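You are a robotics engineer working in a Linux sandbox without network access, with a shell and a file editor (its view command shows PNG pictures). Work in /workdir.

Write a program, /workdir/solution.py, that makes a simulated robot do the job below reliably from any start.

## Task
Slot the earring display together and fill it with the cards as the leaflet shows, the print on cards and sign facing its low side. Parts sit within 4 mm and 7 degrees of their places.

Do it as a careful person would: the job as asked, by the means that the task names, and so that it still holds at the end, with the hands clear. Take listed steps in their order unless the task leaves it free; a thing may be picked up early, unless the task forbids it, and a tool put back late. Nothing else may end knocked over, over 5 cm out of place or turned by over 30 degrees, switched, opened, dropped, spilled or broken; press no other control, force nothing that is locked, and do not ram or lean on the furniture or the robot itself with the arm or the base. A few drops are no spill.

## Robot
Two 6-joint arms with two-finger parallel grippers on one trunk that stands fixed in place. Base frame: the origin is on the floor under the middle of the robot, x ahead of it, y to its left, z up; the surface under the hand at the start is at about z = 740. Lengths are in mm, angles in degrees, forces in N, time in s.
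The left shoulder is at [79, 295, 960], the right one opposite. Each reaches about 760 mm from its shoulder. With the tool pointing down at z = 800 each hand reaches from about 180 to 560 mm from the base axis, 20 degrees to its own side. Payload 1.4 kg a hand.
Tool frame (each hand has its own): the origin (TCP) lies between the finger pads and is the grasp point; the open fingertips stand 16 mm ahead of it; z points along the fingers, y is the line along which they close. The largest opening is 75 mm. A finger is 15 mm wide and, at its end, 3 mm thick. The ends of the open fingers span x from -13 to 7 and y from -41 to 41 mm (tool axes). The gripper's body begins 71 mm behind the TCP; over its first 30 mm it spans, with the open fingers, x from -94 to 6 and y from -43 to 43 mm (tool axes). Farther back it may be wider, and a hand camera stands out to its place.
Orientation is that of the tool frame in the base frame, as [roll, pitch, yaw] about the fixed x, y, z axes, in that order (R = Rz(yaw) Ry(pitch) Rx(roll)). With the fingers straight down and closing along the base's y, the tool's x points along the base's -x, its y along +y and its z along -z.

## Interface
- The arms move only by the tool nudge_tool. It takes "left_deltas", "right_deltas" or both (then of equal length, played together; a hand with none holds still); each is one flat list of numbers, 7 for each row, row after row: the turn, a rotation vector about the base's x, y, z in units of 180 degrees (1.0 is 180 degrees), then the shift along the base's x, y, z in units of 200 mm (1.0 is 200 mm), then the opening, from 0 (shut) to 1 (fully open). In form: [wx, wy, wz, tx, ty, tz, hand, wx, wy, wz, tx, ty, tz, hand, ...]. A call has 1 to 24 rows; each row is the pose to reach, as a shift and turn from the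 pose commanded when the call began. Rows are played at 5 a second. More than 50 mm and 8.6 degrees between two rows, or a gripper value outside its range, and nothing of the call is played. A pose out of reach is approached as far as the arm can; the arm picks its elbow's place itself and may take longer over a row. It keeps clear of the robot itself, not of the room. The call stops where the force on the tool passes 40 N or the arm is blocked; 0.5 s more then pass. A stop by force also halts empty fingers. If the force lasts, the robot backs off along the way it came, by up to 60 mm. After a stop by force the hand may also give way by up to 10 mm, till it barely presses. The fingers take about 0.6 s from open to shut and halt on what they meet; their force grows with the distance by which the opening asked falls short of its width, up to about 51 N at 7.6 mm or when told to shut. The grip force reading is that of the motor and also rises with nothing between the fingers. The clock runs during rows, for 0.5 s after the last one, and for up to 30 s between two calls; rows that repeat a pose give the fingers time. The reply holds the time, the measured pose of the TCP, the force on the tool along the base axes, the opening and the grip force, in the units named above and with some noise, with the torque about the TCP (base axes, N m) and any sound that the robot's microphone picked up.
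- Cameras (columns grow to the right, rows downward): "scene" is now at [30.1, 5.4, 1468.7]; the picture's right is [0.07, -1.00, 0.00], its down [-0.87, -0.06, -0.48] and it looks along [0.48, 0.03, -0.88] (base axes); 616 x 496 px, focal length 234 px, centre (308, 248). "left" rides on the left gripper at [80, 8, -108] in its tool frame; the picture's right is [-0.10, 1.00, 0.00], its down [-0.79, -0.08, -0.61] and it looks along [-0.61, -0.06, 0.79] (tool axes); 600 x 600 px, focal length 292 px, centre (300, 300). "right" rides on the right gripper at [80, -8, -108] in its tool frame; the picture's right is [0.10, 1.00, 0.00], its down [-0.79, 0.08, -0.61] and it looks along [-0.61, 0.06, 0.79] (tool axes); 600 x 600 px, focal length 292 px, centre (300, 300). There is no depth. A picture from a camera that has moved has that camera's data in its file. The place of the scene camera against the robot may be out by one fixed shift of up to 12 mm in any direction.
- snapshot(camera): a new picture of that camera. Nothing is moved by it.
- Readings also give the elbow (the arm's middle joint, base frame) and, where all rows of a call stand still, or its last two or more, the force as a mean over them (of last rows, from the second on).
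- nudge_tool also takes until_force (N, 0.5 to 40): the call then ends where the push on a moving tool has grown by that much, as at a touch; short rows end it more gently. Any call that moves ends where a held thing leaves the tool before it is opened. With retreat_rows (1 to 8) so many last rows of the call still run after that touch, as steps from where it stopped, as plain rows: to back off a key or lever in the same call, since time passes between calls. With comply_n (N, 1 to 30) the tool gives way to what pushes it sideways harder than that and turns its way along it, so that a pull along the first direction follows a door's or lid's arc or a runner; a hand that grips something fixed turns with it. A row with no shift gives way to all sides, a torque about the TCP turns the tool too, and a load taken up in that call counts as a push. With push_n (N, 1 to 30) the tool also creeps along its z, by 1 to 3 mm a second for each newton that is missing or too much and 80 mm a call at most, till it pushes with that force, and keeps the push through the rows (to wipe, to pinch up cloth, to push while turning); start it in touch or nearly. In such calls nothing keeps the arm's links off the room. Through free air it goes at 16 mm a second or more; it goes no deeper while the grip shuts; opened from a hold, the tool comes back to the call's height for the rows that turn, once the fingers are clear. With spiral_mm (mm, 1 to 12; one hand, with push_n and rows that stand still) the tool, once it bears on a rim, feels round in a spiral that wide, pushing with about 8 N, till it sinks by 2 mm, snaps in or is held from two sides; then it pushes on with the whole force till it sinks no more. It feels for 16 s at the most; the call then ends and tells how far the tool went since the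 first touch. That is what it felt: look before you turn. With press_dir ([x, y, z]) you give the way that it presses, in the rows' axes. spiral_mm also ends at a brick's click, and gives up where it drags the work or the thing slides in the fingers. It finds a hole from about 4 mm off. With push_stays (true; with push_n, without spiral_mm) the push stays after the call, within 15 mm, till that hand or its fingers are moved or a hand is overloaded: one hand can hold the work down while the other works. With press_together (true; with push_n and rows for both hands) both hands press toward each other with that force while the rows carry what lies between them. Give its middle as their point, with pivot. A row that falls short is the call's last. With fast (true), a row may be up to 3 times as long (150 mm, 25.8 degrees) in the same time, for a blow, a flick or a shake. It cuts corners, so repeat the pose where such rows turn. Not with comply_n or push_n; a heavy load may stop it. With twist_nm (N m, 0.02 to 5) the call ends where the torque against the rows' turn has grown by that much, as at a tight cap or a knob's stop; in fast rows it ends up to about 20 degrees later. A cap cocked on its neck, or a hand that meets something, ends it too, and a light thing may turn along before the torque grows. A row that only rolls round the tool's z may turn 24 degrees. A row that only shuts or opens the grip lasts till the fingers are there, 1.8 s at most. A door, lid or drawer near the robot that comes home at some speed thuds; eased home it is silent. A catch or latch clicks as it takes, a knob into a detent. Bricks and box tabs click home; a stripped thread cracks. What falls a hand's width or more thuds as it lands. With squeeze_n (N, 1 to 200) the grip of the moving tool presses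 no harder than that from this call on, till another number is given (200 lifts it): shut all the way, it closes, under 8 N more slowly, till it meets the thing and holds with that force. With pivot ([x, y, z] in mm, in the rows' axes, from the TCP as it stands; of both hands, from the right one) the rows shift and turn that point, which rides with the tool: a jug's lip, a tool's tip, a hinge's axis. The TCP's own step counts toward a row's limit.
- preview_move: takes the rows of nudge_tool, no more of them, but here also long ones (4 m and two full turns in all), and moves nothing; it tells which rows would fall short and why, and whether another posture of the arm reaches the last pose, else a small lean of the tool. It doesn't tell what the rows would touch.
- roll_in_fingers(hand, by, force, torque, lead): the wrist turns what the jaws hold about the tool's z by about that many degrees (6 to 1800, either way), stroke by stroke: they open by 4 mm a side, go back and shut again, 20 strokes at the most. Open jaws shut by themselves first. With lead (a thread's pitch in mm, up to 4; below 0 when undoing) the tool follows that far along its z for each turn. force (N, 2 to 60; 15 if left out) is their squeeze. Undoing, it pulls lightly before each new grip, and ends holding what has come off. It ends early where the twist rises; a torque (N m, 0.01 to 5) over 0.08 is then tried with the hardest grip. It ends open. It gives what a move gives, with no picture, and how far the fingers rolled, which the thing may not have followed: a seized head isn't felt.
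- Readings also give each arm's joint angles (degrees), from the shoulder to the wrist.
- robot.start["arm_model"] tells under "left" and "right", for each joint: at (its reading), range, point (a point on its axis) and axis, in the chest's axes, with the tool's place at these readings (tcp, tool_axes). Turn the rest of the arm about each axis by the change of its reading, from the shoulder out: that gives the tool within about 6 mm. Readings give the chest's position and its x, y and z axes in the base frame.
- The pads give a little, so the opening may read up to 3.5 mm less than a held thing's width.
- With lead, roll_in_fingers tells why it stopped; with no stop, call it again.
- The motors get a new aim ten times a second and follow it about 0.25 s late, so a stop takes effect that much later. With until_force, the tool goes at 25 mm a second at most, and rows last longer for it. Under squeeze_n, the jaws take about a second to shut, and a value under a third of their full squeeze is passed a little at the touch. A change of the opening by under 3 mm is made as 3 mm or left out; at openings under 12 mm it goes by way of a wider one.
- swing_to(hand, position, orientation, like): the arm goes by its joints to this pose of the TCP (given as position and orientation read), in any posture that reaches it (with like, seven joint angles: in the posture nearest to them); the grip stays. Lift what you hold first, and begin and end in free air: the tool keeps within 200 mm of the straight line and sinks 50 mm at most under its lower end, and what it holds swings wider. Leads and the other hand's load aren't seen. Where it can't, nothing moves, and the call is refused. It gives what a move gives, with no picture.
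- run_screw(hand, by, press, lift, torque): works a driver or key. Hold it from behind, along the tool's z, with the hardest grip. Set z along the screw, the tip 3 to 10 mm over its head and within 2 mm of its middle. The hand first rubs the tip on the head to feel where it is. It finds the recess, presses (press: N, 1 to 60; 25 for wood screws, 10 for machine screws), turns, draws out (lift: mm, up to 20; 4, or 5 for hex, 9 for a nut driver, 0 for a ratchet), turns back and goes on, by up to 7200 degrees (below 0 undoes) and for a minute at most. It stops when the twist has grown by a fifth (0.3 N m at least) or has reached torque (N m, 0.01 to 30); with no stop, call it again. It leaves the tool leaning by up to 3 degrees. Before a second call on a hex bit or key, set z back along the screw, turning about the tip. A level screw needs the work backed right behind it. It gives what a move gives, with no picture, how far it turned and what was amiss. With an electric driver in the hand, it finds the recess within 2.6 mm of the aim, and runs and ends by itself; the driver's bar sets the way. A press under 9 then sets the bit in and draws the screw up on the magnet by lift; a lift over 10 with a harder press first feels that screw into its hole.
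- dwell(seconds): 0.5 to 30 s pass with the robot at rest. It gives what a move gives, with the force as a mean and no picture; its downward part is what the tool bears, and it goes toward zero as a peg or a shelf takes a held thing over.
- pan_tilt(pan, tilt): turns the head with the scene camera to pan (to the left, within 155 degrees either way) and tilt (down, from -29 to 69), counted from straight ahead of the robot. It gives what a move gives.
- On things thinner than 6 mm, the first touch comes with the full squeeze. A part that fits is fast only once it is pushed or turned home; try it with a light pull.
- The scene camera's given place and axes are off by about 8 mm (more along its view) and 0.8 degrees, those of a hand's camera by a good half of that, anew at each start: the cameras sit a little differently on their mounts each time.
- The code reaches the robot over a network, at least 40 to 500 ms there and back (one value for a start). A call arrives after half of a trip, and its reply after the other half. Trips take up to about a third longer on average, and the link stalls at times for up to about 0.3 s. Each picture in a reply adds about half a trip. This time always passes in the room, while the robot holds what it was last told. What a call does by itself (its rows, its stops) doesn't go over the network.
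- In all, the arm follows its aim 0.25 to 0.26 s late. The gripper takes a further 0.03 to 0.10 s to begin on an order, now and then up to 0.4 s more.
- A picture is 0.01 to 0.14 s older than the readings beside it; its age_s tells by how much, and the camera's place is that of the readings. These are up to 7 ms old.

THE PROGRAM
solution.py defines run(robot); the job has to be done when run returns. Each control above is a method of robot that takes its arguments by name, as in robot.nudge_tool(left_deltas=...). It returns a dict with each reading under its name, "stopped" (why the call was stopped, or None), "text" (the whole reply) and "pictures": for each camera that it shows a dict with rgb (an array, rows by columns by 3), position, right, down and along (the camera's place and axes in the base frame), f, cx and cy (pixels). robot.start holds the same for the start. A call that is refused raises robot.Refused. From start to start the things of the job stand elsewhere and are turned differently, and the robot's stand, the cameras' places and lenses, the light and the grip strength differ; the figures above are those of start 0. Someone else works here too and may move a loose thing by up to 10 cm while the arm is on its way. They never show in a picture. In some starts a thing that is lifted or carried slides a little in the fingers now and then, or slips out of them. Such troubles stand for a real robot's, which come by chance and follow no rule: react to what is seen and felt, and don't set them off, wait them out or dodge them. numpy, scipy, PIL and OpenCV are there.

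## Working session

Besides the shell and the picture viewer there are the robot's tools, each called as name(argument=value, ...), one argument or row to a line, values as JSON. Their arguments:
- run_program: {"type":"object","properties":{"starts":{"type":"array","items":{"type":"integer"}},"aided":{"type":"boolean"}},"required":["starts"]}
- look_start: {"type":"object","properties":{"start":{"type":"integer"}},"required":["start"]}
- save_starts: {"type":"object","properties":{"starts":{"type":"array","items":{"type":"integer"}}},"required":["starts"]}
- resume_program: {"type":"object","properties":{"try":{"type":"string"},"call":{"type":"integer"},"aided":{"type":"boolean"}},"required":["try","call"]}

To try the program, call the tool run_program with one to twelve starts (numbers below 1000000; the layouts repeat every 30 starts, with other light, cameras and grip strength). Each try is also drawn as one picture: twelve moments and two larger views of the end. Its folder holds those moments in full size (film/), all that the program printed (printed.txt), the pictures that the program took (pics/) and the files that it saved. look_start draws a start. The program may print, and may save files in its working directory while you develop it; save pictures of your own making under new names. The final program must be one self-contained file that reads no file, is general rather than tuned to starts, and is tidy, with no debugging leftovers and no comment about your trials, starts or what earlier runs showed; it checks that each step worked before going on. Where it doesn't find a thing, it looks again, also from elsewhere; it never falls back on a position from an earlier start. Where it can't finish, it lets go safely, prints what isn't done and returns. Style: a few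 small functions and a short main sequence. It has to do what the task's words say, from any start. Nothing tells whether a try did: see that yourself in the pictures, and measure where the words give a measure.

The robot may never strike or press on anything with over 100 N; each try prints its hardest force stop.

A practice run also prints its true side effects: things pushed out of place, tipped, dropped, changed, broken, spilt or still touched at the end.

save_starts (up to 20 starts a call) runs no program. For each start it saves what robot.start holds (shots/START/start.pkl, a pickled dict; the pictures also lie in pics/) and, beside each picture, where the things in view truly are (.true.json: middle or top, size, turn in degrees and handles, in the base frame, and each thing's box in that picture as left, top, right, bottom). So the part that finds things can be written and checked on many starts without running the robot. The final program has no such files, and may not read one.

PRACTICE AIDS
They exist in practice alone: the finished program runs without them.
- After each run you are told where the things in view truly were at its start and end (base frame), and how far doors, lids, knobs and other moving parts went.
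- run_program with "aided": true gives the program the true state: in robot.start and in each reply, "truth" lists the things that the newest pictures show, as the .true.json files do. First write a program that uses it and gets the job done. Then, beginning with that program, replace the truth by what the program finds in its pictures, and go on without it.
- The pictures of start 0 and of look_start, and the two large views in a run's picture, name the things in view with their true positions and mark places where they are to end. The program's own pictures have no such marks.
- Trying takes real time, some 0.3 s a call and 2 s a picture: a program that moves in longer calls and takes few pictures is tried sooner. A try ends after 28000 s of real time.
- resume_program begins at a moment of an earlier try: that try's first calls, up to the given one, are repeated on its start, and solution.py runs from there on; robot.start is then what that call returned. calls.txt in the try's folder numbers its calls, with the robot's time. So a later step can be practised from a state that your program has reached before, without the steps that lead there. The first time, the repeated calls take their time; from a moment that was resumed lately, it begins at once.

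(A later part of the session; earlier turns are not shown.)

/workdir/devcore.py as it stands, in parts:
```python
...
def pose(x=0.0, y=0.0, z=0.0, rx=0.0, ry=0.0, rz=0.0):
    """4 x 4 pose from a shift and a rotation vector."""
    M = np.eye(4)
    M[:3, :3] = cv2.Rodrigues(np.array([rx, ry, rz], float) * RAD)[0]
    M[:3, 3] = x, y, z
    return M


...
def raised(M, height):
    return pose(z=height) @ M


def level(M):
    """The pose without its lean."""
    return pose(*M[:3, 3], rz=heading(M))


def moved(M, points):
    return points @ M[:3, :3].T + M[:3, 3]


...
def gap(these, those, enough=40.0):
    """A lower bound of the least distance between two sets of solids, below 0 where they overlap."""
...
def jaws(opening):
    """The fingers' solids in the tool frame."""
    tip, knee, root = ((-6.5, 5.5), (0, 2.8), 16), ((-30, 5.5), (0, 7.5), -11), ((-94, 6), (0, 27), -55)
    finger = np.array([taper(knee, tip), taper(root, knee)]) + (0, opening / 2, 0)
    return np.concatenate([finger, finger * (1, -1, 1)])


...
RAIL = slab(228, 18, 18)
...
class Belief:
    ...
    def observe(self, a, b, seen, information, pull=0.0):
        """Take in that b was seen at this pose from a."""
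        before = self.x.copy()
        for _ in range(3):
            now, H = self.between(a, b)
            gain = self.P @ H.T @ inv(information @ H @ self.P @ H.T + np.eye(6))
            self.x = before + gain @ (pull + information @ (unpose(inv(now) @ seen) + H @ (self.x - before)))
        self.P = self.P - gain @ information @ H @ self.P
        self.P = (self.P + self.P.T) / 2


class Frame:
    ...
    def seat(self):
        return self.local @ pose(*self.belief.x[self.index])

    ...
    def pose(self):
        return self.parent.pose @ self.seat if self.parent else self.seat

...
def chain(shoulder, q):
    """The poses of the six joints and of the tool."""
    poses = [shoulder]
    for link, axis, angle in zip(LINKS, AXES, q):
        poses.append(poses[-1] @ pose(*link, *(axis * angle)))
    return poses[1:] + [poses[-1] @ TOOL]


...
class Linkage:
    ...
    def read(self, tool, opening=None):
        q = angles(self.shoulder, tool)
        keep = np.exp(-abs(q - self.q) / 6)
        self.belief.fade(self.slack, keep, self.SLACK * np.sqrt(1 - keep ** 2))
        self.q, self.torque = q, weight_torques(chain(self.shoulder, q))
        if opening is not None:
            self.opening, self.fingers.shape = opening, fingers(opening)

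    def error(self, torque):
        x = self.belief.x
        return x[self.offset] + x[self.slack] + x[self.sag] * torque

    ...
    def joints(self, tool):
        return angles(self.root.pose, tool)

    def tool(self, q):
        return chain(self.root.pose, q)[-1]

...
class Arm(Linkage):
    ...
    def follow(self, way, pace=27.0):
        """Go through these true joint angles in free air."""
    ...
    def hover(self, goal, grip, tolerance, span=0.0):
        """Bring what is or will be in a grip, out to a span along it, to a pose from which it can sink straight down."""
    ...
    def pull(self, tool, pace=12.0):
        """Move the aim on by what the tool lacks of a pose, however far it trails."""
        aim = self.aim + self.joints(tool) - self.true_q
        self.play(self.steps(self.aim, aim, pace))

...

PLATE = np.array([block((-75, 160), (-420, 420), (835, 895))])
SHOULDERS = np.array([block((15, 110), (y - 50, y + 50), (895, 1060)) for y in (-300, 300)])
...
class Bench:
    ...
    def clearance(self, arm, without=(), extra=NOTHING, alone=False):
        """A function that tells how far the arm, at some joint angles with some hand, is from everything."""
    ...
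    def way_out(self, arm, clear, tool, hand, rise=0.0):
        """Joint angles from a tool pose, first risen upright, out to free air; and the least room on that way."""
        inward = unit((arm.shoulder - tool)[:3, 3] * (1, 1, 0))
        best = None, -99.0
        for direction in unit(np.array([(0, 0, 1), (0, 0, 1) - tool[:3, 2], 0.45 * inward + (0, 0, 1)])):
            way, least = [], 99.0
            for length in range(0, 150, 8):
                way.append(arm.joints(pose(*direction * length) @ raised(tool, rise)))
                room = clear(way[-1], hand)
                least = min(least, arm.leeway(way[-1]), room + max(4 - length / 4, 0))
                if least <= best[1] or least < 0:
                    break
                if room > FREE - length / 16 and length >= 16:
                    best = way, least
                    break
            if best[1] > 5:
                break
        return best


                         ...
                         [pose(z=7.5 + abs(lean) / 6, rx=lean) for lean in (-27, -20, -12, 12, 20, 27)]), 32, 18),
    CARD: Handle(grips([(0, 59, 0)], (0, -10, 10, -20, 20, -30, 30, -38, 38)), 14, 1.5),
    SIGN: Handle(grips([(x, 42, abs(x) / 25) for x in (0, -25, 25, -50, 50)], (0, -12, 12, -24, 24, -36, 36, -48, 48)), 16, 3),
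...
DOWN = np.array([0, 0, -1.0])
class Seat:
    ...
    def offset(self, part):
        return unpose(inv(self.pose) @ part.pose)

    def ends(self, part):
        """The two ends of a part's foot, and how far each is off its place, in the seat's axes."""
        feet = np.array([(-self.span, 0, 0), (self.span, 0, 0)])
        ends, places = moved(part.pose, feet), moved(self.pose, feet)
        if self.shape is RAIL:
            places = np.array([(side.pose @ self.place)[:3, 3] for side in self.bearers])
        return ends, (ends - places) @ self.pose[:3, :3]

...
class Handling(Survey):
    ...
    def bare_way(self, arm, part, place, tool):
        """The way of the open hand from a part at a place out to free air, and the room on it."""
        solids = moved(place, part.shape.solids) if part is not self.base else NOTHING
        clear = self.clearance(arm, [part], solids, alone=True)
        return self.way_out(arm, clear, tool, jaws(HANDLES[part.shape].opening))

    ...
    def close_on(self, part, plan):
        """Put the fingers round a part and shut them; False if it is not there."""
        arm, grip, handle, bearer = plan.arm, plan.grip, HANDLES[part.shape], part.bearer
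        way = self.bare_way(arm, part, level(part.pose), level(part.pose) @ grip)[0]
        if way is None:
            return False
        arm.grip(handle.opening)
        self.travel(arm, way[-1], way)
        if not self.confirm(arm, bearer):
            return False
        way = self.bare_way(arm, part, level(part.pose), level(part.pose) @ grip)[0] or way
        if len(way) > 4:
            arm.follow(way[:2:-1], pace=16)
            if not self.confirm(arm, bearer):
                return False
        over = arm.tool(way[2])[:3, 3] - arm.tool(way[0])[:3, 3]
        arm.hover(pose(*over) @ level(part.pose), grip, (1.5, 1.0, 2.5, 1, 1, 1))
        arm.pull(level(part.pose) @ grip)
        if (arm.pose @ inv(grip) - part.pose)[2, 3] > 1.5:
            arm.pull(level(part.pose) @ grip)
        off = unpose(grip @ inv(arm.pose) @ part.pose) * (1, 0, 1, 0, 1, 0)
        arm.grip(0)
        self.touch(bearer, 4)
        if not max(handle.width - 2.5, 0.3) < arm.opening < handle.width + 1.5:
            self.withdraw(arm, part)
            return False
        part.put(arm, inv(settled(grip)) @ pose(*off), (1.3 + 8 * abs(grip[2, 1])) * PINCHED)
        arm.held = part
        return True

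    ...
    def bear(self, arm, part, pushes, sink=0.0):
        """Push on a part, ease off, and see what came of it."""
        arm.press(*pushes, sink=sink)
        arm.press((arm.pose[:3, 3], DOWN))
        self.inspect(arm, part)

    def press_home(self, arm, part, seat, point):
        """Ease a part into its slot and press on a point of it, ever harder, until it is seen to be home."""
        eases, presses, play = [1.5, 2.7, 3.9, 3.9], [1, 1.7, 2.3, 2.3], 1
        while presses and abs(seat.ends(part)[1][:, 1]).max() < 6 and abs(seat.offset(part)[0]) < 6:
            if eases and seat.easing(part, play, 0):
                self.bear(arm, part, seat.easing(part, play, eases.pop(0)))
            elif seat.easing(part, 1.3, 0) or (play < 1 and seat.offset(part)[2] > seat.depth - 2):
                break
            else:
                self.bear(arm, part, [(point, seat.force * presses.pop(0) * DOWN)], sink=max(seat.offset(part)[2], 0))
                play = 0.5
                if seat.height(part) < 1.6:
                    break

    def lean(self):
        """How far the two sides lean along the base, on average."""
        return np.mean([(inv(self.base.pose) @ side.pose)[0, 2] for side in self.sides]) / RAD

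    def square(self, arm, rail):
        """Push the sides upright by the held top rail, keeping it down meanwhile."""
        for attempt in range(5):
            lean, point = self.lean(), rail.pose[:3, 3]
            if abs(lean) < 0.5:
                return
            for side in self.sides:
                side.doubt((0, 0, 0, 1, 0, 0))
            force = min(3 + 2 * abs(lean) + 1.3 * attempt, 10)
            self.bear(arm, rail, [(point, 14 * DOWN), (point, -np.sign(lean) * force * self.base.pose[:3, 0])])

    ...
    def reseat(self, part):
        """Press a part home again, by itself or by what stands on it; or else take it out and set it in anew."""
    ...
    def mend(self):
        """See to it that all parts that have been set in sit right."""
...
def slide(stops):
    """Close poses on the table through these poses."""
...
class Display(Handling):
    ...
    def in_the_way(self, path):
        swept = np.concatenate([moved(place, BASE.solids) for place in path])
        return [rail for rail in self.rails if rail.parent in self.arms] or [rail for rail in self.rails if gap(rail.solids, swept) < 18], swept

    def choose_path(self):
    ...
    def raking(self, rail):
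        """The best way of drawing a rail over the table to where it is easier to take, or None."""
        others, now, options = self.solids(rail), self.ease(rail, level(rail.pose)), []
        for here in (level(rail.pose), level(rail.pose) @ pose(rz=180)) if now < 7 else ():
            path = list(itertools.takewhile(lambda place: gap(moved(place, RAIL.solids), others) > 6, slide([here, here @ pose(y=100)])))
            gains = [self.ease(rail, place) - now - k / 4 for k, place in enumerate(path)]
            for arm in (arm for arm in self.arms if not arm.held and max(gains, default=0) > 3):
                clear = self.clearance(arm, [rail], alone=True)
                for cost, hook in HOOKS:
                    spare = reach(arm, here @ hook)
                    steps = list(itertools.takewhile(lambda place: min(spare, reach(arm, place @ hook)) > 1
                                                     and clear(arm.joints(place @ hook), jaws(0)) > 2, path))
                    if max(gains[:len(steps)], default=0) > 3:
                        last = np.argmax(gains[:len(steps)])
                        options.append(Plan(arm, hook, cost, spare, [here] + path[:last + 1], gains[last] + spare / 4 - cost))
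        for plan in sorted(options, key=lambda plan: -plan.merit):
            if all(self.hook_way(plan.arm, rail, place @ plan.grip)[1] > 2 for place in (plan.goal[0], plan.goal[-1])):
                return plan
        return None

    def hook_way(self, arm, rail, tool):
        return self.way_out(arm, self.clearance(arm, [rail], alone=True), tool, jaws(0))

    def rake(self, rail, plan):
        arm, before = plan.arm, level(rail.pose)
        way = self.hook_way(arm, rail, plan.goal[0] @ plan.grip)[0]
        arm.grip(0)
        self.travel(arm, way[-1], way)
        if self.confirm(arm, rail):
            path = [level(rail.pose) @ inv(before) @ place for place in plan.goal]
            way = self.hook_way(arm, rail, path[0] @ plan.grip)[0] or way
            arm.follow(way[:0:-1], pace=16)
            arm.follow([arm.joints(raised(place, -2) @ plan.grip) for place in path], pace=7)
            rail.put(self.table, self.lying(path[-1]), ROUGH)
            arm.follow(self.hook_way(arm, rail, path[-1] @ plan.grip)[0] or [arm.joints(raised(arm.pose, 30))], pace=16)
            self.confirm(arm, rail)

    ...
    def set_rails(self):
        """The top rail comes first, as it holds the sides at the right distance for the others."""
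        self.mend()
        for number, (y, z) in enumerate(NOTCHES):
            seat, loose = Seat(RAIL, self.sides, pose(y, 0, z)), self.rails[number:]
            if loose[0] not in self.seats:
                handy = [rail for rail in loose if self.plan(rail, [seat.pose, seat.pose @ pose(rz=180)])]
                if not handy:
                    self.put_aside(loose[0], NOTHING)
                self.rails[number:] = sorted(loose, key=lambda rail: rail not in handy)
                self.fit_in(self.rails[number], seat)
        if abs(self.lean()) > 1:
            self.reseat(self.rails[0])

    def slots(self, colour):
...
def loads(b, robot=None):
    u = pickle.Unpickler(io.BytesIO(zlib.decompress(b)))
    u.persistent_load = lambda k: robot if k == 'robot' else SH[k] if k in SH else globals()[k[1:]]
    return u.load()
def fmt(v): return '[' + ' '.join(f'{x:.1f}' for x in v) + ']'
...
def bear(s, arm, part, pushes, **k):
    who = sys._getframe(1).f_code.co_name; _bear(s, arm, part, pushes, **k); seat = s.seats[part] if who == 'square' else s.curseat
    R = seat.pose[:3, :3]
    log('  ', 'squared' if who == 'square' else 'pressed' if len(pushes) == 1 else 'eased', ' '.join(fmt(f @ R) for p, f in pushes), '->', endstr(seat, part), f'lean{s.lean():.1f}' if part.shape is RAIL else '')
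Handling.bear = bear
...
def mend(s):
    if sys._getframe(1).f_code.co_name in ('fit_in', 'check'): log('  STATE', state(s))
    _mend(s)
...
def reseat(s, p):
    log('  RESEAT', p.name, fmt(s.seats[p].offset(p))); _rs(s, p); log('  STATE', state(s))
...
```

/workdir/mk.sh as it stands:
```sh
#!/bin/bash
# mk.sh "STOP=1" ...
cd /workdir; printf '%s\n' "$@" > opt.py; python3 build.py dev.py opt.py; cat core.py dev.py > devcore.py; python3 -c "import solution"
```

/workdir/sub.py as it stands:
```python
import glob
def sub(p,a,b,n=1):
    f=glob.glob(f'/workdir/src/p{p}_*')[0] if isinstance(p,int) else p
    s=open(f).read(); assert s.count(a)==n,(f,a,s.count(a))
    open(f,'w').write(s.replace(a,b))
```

```bash
cd /workdir && python3 - <<'E'
from sub import sub
sub(5,"(-420, 420), (835, 895))","(-420, 420), (788, 895))")
sub(5,"[(0, 0, 1), (0, 0, 1) - tool[:3, 2], 0.45 * inward + (0, 0, 1)]","[(0, 0, 1), (0, 0, 1) - tool[:3, 2], 0.45 * inward + (0, 0, 1), -tool[:3, 2]]")
sub(8,"self.clearance(arm, [rail], alone=True), tool, jaws(0))","self.clearance(arm, [rail], alone=True), tool, jaws(0), 6)")
sub(8,"            arm.follow(way[:0:-1], pace=16)\n            arm.follow([arm.joints(raised(place, -2)","            arm.follow(way[::-1], pace=12)\n            arm.follow([arm.joints(raised(place, -2)")
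sub(8,"gap(moved(place, RAIL.solids), others) > 6, slide([here, here @ pose(y=100)])))","gap(moved(place @ pose(y=12), RAIL.solids), others) > 6, slide([here, here @ pose(y=100)])))")
sub(8,'''        return [rail for rail in self.rails if rail.parent in self.arms] or [rail for rail in self.rails if gap(rail.solids, swept) < 18], swept
''','''        near = [rail for rail in self.rails if gap(rail.solids, swept) < min(18, gap(rail.solids, self.base.solids) - 1)]
        return [rail for rail in self.rails if rail.parent in self.arms] or near, swept
''')
sub(8,'''        if abs(self.lean()) > 1:
            self.reseat(self.rails[0])
''','''        for _ in range(3):
            if abs(self.lean()) > 0.9:
                self.reseat(self.rails[0])
                self.mend()
''')
sub(7,'''                self.bear(arm, part, [(point, seat.force * presses.pop(0) * DOWN)], sink=max(seat.offset(part)[2], 0))
''','''                pushes = self.steadying(part, seat) + [(point, seat.force * presses.pop(0) * DOWN)]
                self.bear(arm, part, pushes, sink=max(seat.offset(part)[2], 0))
''')
sub(7,'''    def square(self, arm, rail):''','''    def steadying(self, part, seat):
        """The push along a rail that keeps the sides from leaning towards its high end as that is pressed down."""
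        heights = seat.ends(part)[1][:, 2]
        if part.shape is not RAIL or np.ptp(heights) < 1.5 or heights.min() > 1.5:
            return []
        high = np.sign(heights[1] - heights[0])
        force = min(250 / (part.pose - self.base.pose)[2, 3], 6.5) * np.clip(1 + high * self.lean() / 0.8, 0, 1.3)
        return [(part.pose[:3, 3], 2 * DOWN - high * force * self.base.pose[:3, 0])]

    def square(self, arm, rail):''')
sub(7,'''        way = self.bare_way(arm, part, level(part.pose), level(part.pose) @ grip)[0]
        if way is None:''','''        way = self.bare_way(arm, part, level(part.pose), level(part.pose) @ grip)[0]
        if way is None:''')
sub(7,'''        arm.hover(pose(*over) @ level(part.pose), grip, (1.5, 1.0, 2.5, 1, 1, 1))
        arm.pull(level(part.pose) @ grip)
        if (arm.pose @ inv(grip) - part.pose)[2, 3] > 1.5:
            arm.pull(level(part.pose) @ grip)
''','''        place = pose(*0.6 * ((part.pose - level(part.pose)) @ grip)[:3, 3]) @ level(part.pose)
        arm.hover(pose(*over) @ place, grip, (1.5, 1.0, 2.5, 1, 1, 1))
        arm.pull(place @ grip)
        if (arm.pose @ inv(grip) - place)[2, 3] > 1.5:
            arm.pull(place @ grip)
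''')
sub(7,"30, -38, 38)), 14, 1.5)","30, -38, 38)), 16, 1.5)")
sub('dev.py',"'pressed' if len(pushes) == 1 else 'eased'","'pressed' if k else 'eased'")
E
./mk.sh "STOP=99"; cat > t13.py <<'E'
from devcore import *
import devcore,glob
devcore.LOGF=sys.stdout
class R: n=0;t=0
for f in ('runs/026_start13/ck01.z','runs/027_start43/ckr66.z','runs/027_start53/ck01.z','runs/026_start22/ck01.z'):
    d,k,n=loads(open(f,'rb').read(),R())
    rail=min(d.rails,key=lambda r:r.pose[0,3]);p=d.raking(rail)
    if p:
        a=p.arm;w,room=d.hook_way(a,rail,p.goal[0]@p.grip);print(room,[fmt(chain(a.shoulder,q-a.error(a.torque))[-1][[0,2],3]) for q in w[:6]])
E
python3 t13.py
```

```text
 0 t0 raking ease-9.0 [166.0 -52.0 91.1] right [25.0 -9.7 22.4] tilt0 flip0 lean-55 n6 merit13.0 cost6.6 cpu24
2.0042913046185618 ['[155.5 763.1]', '[162.1 767.6]', '[168.8 772.0]', '[175.5 776.5]', '[182.1 781.0]', '[188.7 785.5]']
 0 t0 raking ease-9.0 [168.7 -52.2 91.2] right [25.0 -9.7 22.4] tilt0 flip0 lean-55 n6 merit13.6 cost6.6 cpu23
2.2150251795955 ['[153.7 765.8]', '[160.4 770.2]', '[167.1 774.7]', '[173.8 779.1]', '[180.4 783.5]', '[187.1 787.9]']
 0 t0 raking ease3.0 [185.5 -140.5 79.5] right [0.0 -11.3 21.9] tilt-0 flip1 lean33 n5 merit8.7 cost3.6 cpu16
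4.104012080601535 ['[171.6 767.1]', '[176.0 773.7]', '[180.4 780.4]', '[184.8 787.0]', '[189.1 793.6]', '[193.5 800.3]']
 0 t0 raking ease-0.4 [176.9 -125.3 101.1] right [0.0 -10.3 22.3] tilt0 flip0 lean-46 n5 merit11.2 cost4.5 cpu19
3.137088489952248 ['[165.3 757.9]', '[171.0 763.6]', '[176.6 769.2]', '[182.2 774.8]', '[187.9 780.4]', '[193.5 786.0]']
```

```bash
cd /workdir && ls && wc -l src/*.py
```

```text
a1.py
a2.py
a3.py
a4.py
a5.py
anch.py
build.py
chk.py
core.py
dbg.py
dev.py
devcore.py
dm.py
dn.py
e1.py
e2.py
e3.py
e4.py
e5.py
e6.py
exp1.py
f1.py
f2.py
fake.py
feas.py
feas2.py
fin.py
fk.py
hm.py
kin.py
lib0.py
lk.py
log.txt
lv.py
m1.py
m2.py
mk.sh
mont.py
opt.py
pics
rk.py
runs
s1.py
s1.txt
s2.txt
shots
sl.py
sm.py
solution.py
sr.py
src
src_022
src_023
src_026
start0
sub.py
t1.py
t13.py
t2.py
t3.py
t4.py
t5.py
tr.py
v
vis0.py
x.py
zz.py
  174 src/p1_geometry.py
  211 src/p2_belief.py
  244 src/p3_vision.py
  116 src/p4_arm.py
  210 src/p5_bench.py
  124 src/p6_survey.py
  388 src/p7_handling.py
  361 src/p8_job.py
 1828 total
```

```bash
cd /workdir && cat src/p1*.py src/p2*.py
```

```text
"""Slots the earring display together and fills it with its cards.

Every thing is a shape whose place is held in one Kalman filter, together with the errors of the
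arms and cameras. Each picture corrects the filter where the shapes' edges are found in it.
Lengths are in mm, angles in degrees.
"""
import itertools
from collections import namedtuple

import cv2
import numpy as np
from numpy.linalg import inv, norm
from scipy.optimize import linear_sum_assignment

RAD = np.pi / 180


class Trouble(Exception):
    """A step that could not be done."""


# ---------------------------------------------------------------- geometry

def pose(x=0.0, y=0.0, z=0.0, rx=0.0, ry=0.0, rz=0.0):
    """4 x 4 pose from a shift and a rotation vector."""
    M = np.eye(4)
    M[:3, :3] = cv2.Rodrigues(np.array([rx, ry, rz], float) * RAD)[0]
    M[:3, 3] = x, y, z
    return M


def unpose(M):
    return np.r_[M[:3, 3], cv2.Rodrigues(M[:3, :3])[0].ravel() / RAD]


def heading(M):
    return np.arctan2(M[1, 0], M[0, 0]) / RAD


def raised(M, height):
    return pose(z=height) @ M


def level(M):
    """The pose without its lean."""
    return pose(*M[:3, 3], rz=heading(M))


def moved(M, points):
    return points @ M[:3, :3].T + M[:3, 3]


def unit(v):
    return v / np.maximum(norm(v, axis=-1, keepdims=True), 1e-9)


def adjoint(M):
    """Takes a small move in the axes of M to the same move in the axes of its parent."""
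    A = np.zeros((6, 6))
    A[:3, :3] = A[3:, 3:] = M[:3, :3]
    A[:3, 3:] = np.cross(M[:3, 3], M[:3, :3].T).T * RAD
    return A


FACES = [(0, 1, 3, 2), (4, 6, 7, 5), (0, 4, 5, 1), (2, 3, 7, 6), (0, 2, 6, 4), (1, 5, 7, 3)]
NOTHING = np.zeros((0, 8, 3))


def block(xs, ys, zs):
    """A solid is the array of its eight corners."""
    return np.array(list(itertools.product(xs, ys, zs)), float)


def taper(low, high):
    """The solid between two rectangles (xs, ys, z)."""
    return np.array([(r[0][i], r[1][j], r[2]) for i in (0, 1) for j in (0, 1) for r in (low, high)], float)


def planes(solids):
    faces = solids[:, FACES]
    middle = faces.mean(2)
    normal = unit(np.cross(faces[:, :, 2] - faces[:, :, 0], faces[:, :, 3] - faces[:, :, 1]))
    normal *= np.sign((normal * (middle - solids.mean(1)[:, None])).sum(2))[..., None]
    return normal, (normal * middle).sum(2)


def gap(these, those, enough=40.0):
    """A lower bound of the least distance between two sets of solids, below 0 where they overlap."""
    apart = np.maximum(these.min(1)[:, None] - those.max(1), those.min(1) - these.max(1)[:, None]).max(2)
    i, j = np.nonzero(apart < enough)
    best = apart[i, j]
    for solids, k, corners in ((these, i, those[j]), (those, j, these[i])):
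        used, k = np.unique(k, return_inverse=True)
        normal, offset = planes(solids[used])
        best = np.maximum(best, ((normal[k] @ corners.transpose(0, 2, 1)).min(2) - offset[k]).max(1))
    return best.min(initial=enough)


def hidden(eye, points, solids):
    """Which points the solids hide from the eye."""
    normal, offset = planes(solids)
    room = (offset - 0.12 - normal @ eye)[..., None]
    rate = normal @ (points - eye).T + 1e-9
    enter = np.where(rate < 0, room / rate, 0).max(1, initial=0)
    leave = np.where(rate > 0, room / rate, 1).min(1, initial=1)
    return (enter < leave).any(0)


# ---------------------------------------------------------------- shapes

class Shape:
    """Solids, and points on their edges with the edge's direction and its two faces' normals and widths."""

    def __init__(self, solids, edges):
        self.solids = np.array(solids)
        rows = []
        for number, (a, b, first, second, widths) in enumerate(edges):
            a, b = np.array(a, float), np.array(b, float)
            count = int(np.clip(norm(b - a) / 3, 1, 50))
            rows += [np.r_[a + (b - a) * (k + 0.5) / count, unit(b - a), first, second, widths, number]
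                     for k in range(count)]
        rows = np.array(rows)
        self.points, self.along = rows[:, :3], rows[:, 3:6]
        self.normals, self.widths, self.edge = rows[:, 6:12].reshape(-1, 2, 3), rows[:, 12:14], rows[:, 14].astype(int)


def board(xs, tops, thickness, bottom=0.0):
    """A board standing in the x-z plane, whose top steps from each x to the next."""
    ys = (-thickness / 2, thickness / 2)
    steps = list(zip(xs, xs[1:], tops))
    outline = np.array([(xs[0], 0, bottom)] + [(x, 0, top) for a, b, top in steps for x in (a, b)] + [(xs[-1], 0, bottom)], float)
    runs = np.roll(outline, -1, 0) - outline
    outward = unit(np.cross(runs, (0, 1, 0)))
    edges = []
    for k, (a, run) in enumerate(zip(outline, runs)):
        for y in ys:
            edges.append((a + (0, y, 0), a + run + (0, y, 0), (0, np.sign(y), 0), outward[k], (15, thickness)))
        if run @ outward[k - 1] < 0:
            edges.append((a + (0, ys[0], 0), a + (0, ys[1], 0), outward[k - 1], outward[k], (norm(runs[k - 1]), norm(run))))
    shape = Shape([block((a, b), ys, (bottom, top)) for a, b, top in steps], edges)
    shape.size = np.array([xs[-1] - xs[0], thickness, max(tops)])
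    return shape


def slab(length, thickness, height, bottom=0.0):
    return board((-length / 2, length / 2), (height,), thickness, bottom)


def jaws(opening):
    """The fingers' solids in the tool frame."""
    tip, knee, root = ((-6.5, 5.5), (0, 2.8), 16), ((-30, 5.5), (0, 7.5), -11), ((-94, 6), (0, 27), -55)
    finger = np.array([taper(knee, tip), taper(root, knee)]) + (0, opening / 2, 0)
    return np.concatenate([finger, finger * (1, -1, 1)])


def fingers(opening):
    """The fingers, with the outline that their own camera sees."""
    outer = np.array([(5.1, 3.1, 14), (5.3, 7.5, -11.2), (5.6, 18.5, -38)]) + (0, opening / 2, 0)
    inner = np.array([(-7.7, 0.1, 14), (-18.7, 0.2, 2.2), (-46.4, 1.85, -30)]) + (0, opening / 2, 0)
    edges = []
    for side, k in itertools.product((-1, 1), (0, 1)):
        edges.append((*outer[k:k + 2] * (1, side, 1), (1, 0, 0), (0, side, 0), (9, 9)))
        edges.append((*inner[k:k + 2] * (1, side, 1), (0, -side, 0), (-1, 0, 0), (40, 9)))
    return Shape(jaws(opening), edges)


BASE = slab(232, 160, 22, 2)
SIDE = board((-70, -61.3, -42.7, -30, -17.3, 1.3, 14, 26.7, 45.3, 54, 60.2, 63.8, 70),
             (36, 29, 36, 66, 59, 66, 96, 89, 96, 176, 162, 176), 6)
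RAIL = slab(228, 18, 18)
CARD = slab(42, 1.5, 58)
SIGN = slab(216, 3, 44)
CARD_HOLDER = slab(194, 156, 16)
SIDE_HOLDER = slab(232, 144, 18.3)


# ---------------------------------------------------------------- what is believed of places

class Belief:
    """Kalman filter over the errors of all places."""

    def __init__(self):
        self.x, self.P = np.zeros(0), np.zeros((0, 0))

    def add(self, sigma):
        index = np.arange(len(sigma)) + len(self.x)
        self.x, self.P = np.pad(self.x, (0, len(sigma))), np.pad(self.P, (0, len(sigma)))
        self.fade(index, 0, sigma)
        return index

    def fade(self, index, keep, sigma):
        """Keep a share of what is known of these errors, and add new doubt."""
        keep = keep * np.ones(len(index))
        self.x[index] *= keep
        self.P[index] *= keep[:, None]
        self.P[:, index] *= keep
        self.P[index, index] += np.square(sigma)

    def between(self, a, b):
        """The pose of b as seen from a, and how it changes with the errors (in the axes of b)."""
        (A, Ja), (B, Jb) = a.place(), b.place()
        return inv(A) @ B, adjoint(inv(B)) @ (Jb - Ja)

    def spread(self, a, b):
        H = self.between(a, b)[1]
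        return H @ self.P @ H.T

    def observe(self, a, b, seen, information, pull=0.0):
        """Take in that b was seen at this pose from a."""
        before = self.x.copy()
        for _ in range(3):
            now, H = self.between(a, b)
            gain = self.P @ H.T @ inv(information @ H @ self.P @ H.T + np.eye(6))
            self.x = before + gain @ (pull + information @ (unpose(inv(now) @ seen) + H @ (self.x - before)))
        self.P = self.P - gain @ information @ H @ self.P
        self.P = (self.P + self.P.T) / 2


class Frame:
    """A place, known roughly against its parent."""

    def __init__(self, belief, parent, local, sigma):
        self.belief, self.parent, self.local = belief, parent, local
        self.index = belief.add(sigma)

    def put(self, parent, local, sigma):
        self.parent, self.local = parent, local
        self.belief.fade(self.index, 0, sigma)

    def doubt(self, sigma):
        self.belief.fade(self.index, 1, sigma)

    @property
    def seat(self):
        return self.local @ pose(*self.belief.x[self.index])

    @property
    def pose(self):
        return self.parent.pose @ self.seat if self.parent else self.seat

    def place(self):
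        M, J = self.parent.place() if self.parent else (np.eye(4), np.zeros((6, len(self.belief.x))))
        M = M @ self.seat
        J[:, self.index] = adjoint(M)
        return M, J


class Thing(Frame):
    def __init__(self, name, shape, colour, parent, local, sigma):
        super().__init__(parent.belief, parent, local, sigma)
        self.name, self.shape, self.colour = name, shape, colour

    @property
    def solids(self):
        return moved(self.pose, self.shape.solids)

    @property
    def bearer(self):
        """The lowest of the things that it stands on, or itself."""
        return self.parent.bearer if isinstance(self.parent, Thing) else self


# ---------------------------------------------------------------- the arms' build

LINKS = np.array([(0, 0, 0), (20, 0, 0), (0, 0, 264), (-60, 0, 245), (0, 0, 74), (0, 0, 0)], float)
AXES = np.array([(0, 0, 1), (0, 1, 0), (0, 1, 0), (0, 1, 0), (-1, 0, 0), (0, 0, 1)], float)
TOOL = pose(44, 0, 166.3)
LOWEST, HIGHEST = np.array([(-120, -80, 28, -87, -87, -117), (120, 115, 168, 87, 87, 117)], float)
MASSES = ((1, 1.2, (0, 0, 130)), (2, 1.0, (-50, 0, 140)), (3, 0.4, (0, 0, 60)), (5, 0.8, (8, 0, 70)))
PALM = np.array([block((-94, 6), (-30, 30), (-65, -55)), block((-94, 6), (-46, 46), (-92, -65)),
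                 block((-78, -10), (-34, 34), (-205, -92)), block((-10, 102), (-22, 22), (-140, -98))])
FOREARM = np.array([block((-100, 20), (-40, 40), (-30, 285))])
WRIST = np.array([block((-40, 40), (-42, 42), (-30, 110))])


def chain(shoulder, q):
    """The poses of the six joints and of the tool."""
    poses = [shoulder]
    for link, axis, angle in zip(LINKS, AXES, q):
        poses.append(poses[-1] @ pose(*link, *(axis * angle)))
    return poses[1:] + [poses[-1] @ TOOL]


def angles(shoulder, tool):
    """The joint angles for a tool pose; out of reach, the elbow's goes on below its limit."""
    wrist = inv(shoulder) @ tool @ inv(TOOL)
    turn = np.arctan2(wrist[1, 3], wrist[0, 3]) / RAD
    wrist = pose(rz=-turn) @ wrist
    pitch, lean = np.arctan2(wrist[0, 2], wrist[2, 2]) % (2 * np.pi), np.arcsin(np.clip(wrist[1, 2], -1, 1))
    out, up = wrist[0, 3] - LINKS[1, 0] - LINKS[4, 2] * np.sin(pitch), wrist[2, 3] - LINKS[4, 2] * np.cos(pitch)
    upper, lower, reach = LINKS[2, 2], norm(LINKS[3]), np.hypot(out, up)
    bend = np.arccos(np.clip((reach ** 2 - upper ** 2 - lower ** 2) / (2 * upper * lower), -1, 1))
    lift = np.arctan2(out, up) - np.arctan2(lower * np.sin(bend), upper + lower * np.cos(bend))
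    bend += np.arctan2(-LINKS[3, 0], LINKS[3, 2]) - max(reach - upper - lower, 0) * RAD
    roll = np.arctan2(wrist[1, 0], wrist[1, 1])
    return np.r_[turn, np.array([lift, bend, pitch - lift - bend, lean, roll]) / RAD]


def weight_torques(poses):
    torque = np.zeros(6)
    for joint, mass, centre in MASSES:
        for k in range(joint + 1):
            lever, axis = moved(poses[joint], np.array(centre)) - poses[k][:3, 3], poses[k][:3, :3] @ AXES[k]
            torque[k] += mass * 0.0098 * (lever[0] * axis[1] - lever[1] * axis[0])
    return torque


def pose_read(reply, name):
    roll, pitch, yaw = reply[name + "_orientation"]
    return pose(*reply[name + "_position"], rz=yaw) @ pose(ry=pitch) @ pose(rx=roll)


def camera_read(picture):
    M = np.eye(4)
    M[:3] = np.c_[picture["right"], picture["down"], picture["along"], picture["position"]]
    return pose(*unpose(M))


class Linkage:
    """An arm as a place: where its tool truly is, given the joint readings."""
    OFFSET = (0.7, 1.0, 1.0, 2.5, 2.2, 2.5)
    SAG = (0.01, 0.1, 0.15, 0.6, 1.0, 0.5)
    SLACK = np.array([0.1, 0.1, 0.12, 0.2, 0.25, 0.25])

    def __init__(self, belief, name, start):
        self.belief, self.name = belief, name
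        self.shoulder = pose(60, 300 if name == "left" else -300, 960)
        self.root = Frame(belief, None, self.shoulder, (12, 10, 6, 0.4, 0.6, 0.1))
        self.offset, self.sag, self.slack = belief.add(self.OFFSET), belief.add(self.SAG), belief.add(self.SLACK)
        tool, camera = pose_read(start, name), camera_read(start["pictures"][name])
        self.mount = inv(tool) @ camera
        self.mount[:3, 3] = 79.8, 7.8 if name == "left" else -7.8, -108
        self.skew = pose(*(tool @ self.mount - camera)[:3, 3])
        self.camera = Frame(belief, self, self.mount, (4, 4, 6, 0.3, 0.3, 0.3))
        self.fingers = Thing("fingers", None, "black", self, np.eye(4), np.full(6, 0.03))
        self.q = np.zeros(6)
        self.read(tool, start[name + "_gripper_width"])

    def read(self, tool, opening=None):
        q = angles(self.shoulder, tool)
        keep = np.exp(-abs(q - self.q) / 6)
        self.belief.fade(self.slack, keep, self.SLACK * np.sqrt(1 - keep ** 2))
        self.q, self.torque = q, weight_torques(chain(self.shoulder, q))
        if opening is not None:
            self.opening, self.fingers.shape = opening, fingers(opening)

    def error(self, torque):
        x = self.belief.x
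        return x[self.offset] + x[self.slack] + x[self.sag] * torque

    @property
    def true_q(self):
        return self.q + self.error(self.torque)

    @property
    def pose(self):
        return chain(self.root.pose, self.true_q)[-1]

    def place(self):
        root, J = self.root.place()
        poses = chain(root, self.true_q)
        twists = np.array([adjoint(M)[:, 3:] @ axis for M, axis in zip(poses, AXES)]).T
        J[:, self.offset] = J[:, self.slack] = twists
        J[:, self.sag] = twists * self.torque
        return poses[-1], J

    def joints(self, tool):
        return angles(self.root.pose, tool)

    def tool(self, q):
        return chain(self.root.pose, q)[-1]

    def misreading(self, q):
        """Takes a place near the tool, as the robot reckons it at these true joint angles, to the true place."""
        return self.tool(q) @ inv(chain(self.shoulder, q - self.error(self.torque))[-1])

    def leeway(self, q):
        """How far these true joint angles are from the limits."""
        q = q - self.belief.x[self.offset]
        return min(((q - LOWEST) * (1, 1, 0.6, 1, 1, 1)).min(), (HIGHEST - q).min())

    def body(self, q, hand):
        """The solids of the arm at these true joint angles: the hand's, the palm's, the camera, the two links."""
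        poses = chain(self.root.pose, q)
        return np.concatenate([moved(poses[6], hand), moved(poses[6], PALM), moved(poses[3], WRIST), moved(poses[2], FOREARM)])
```

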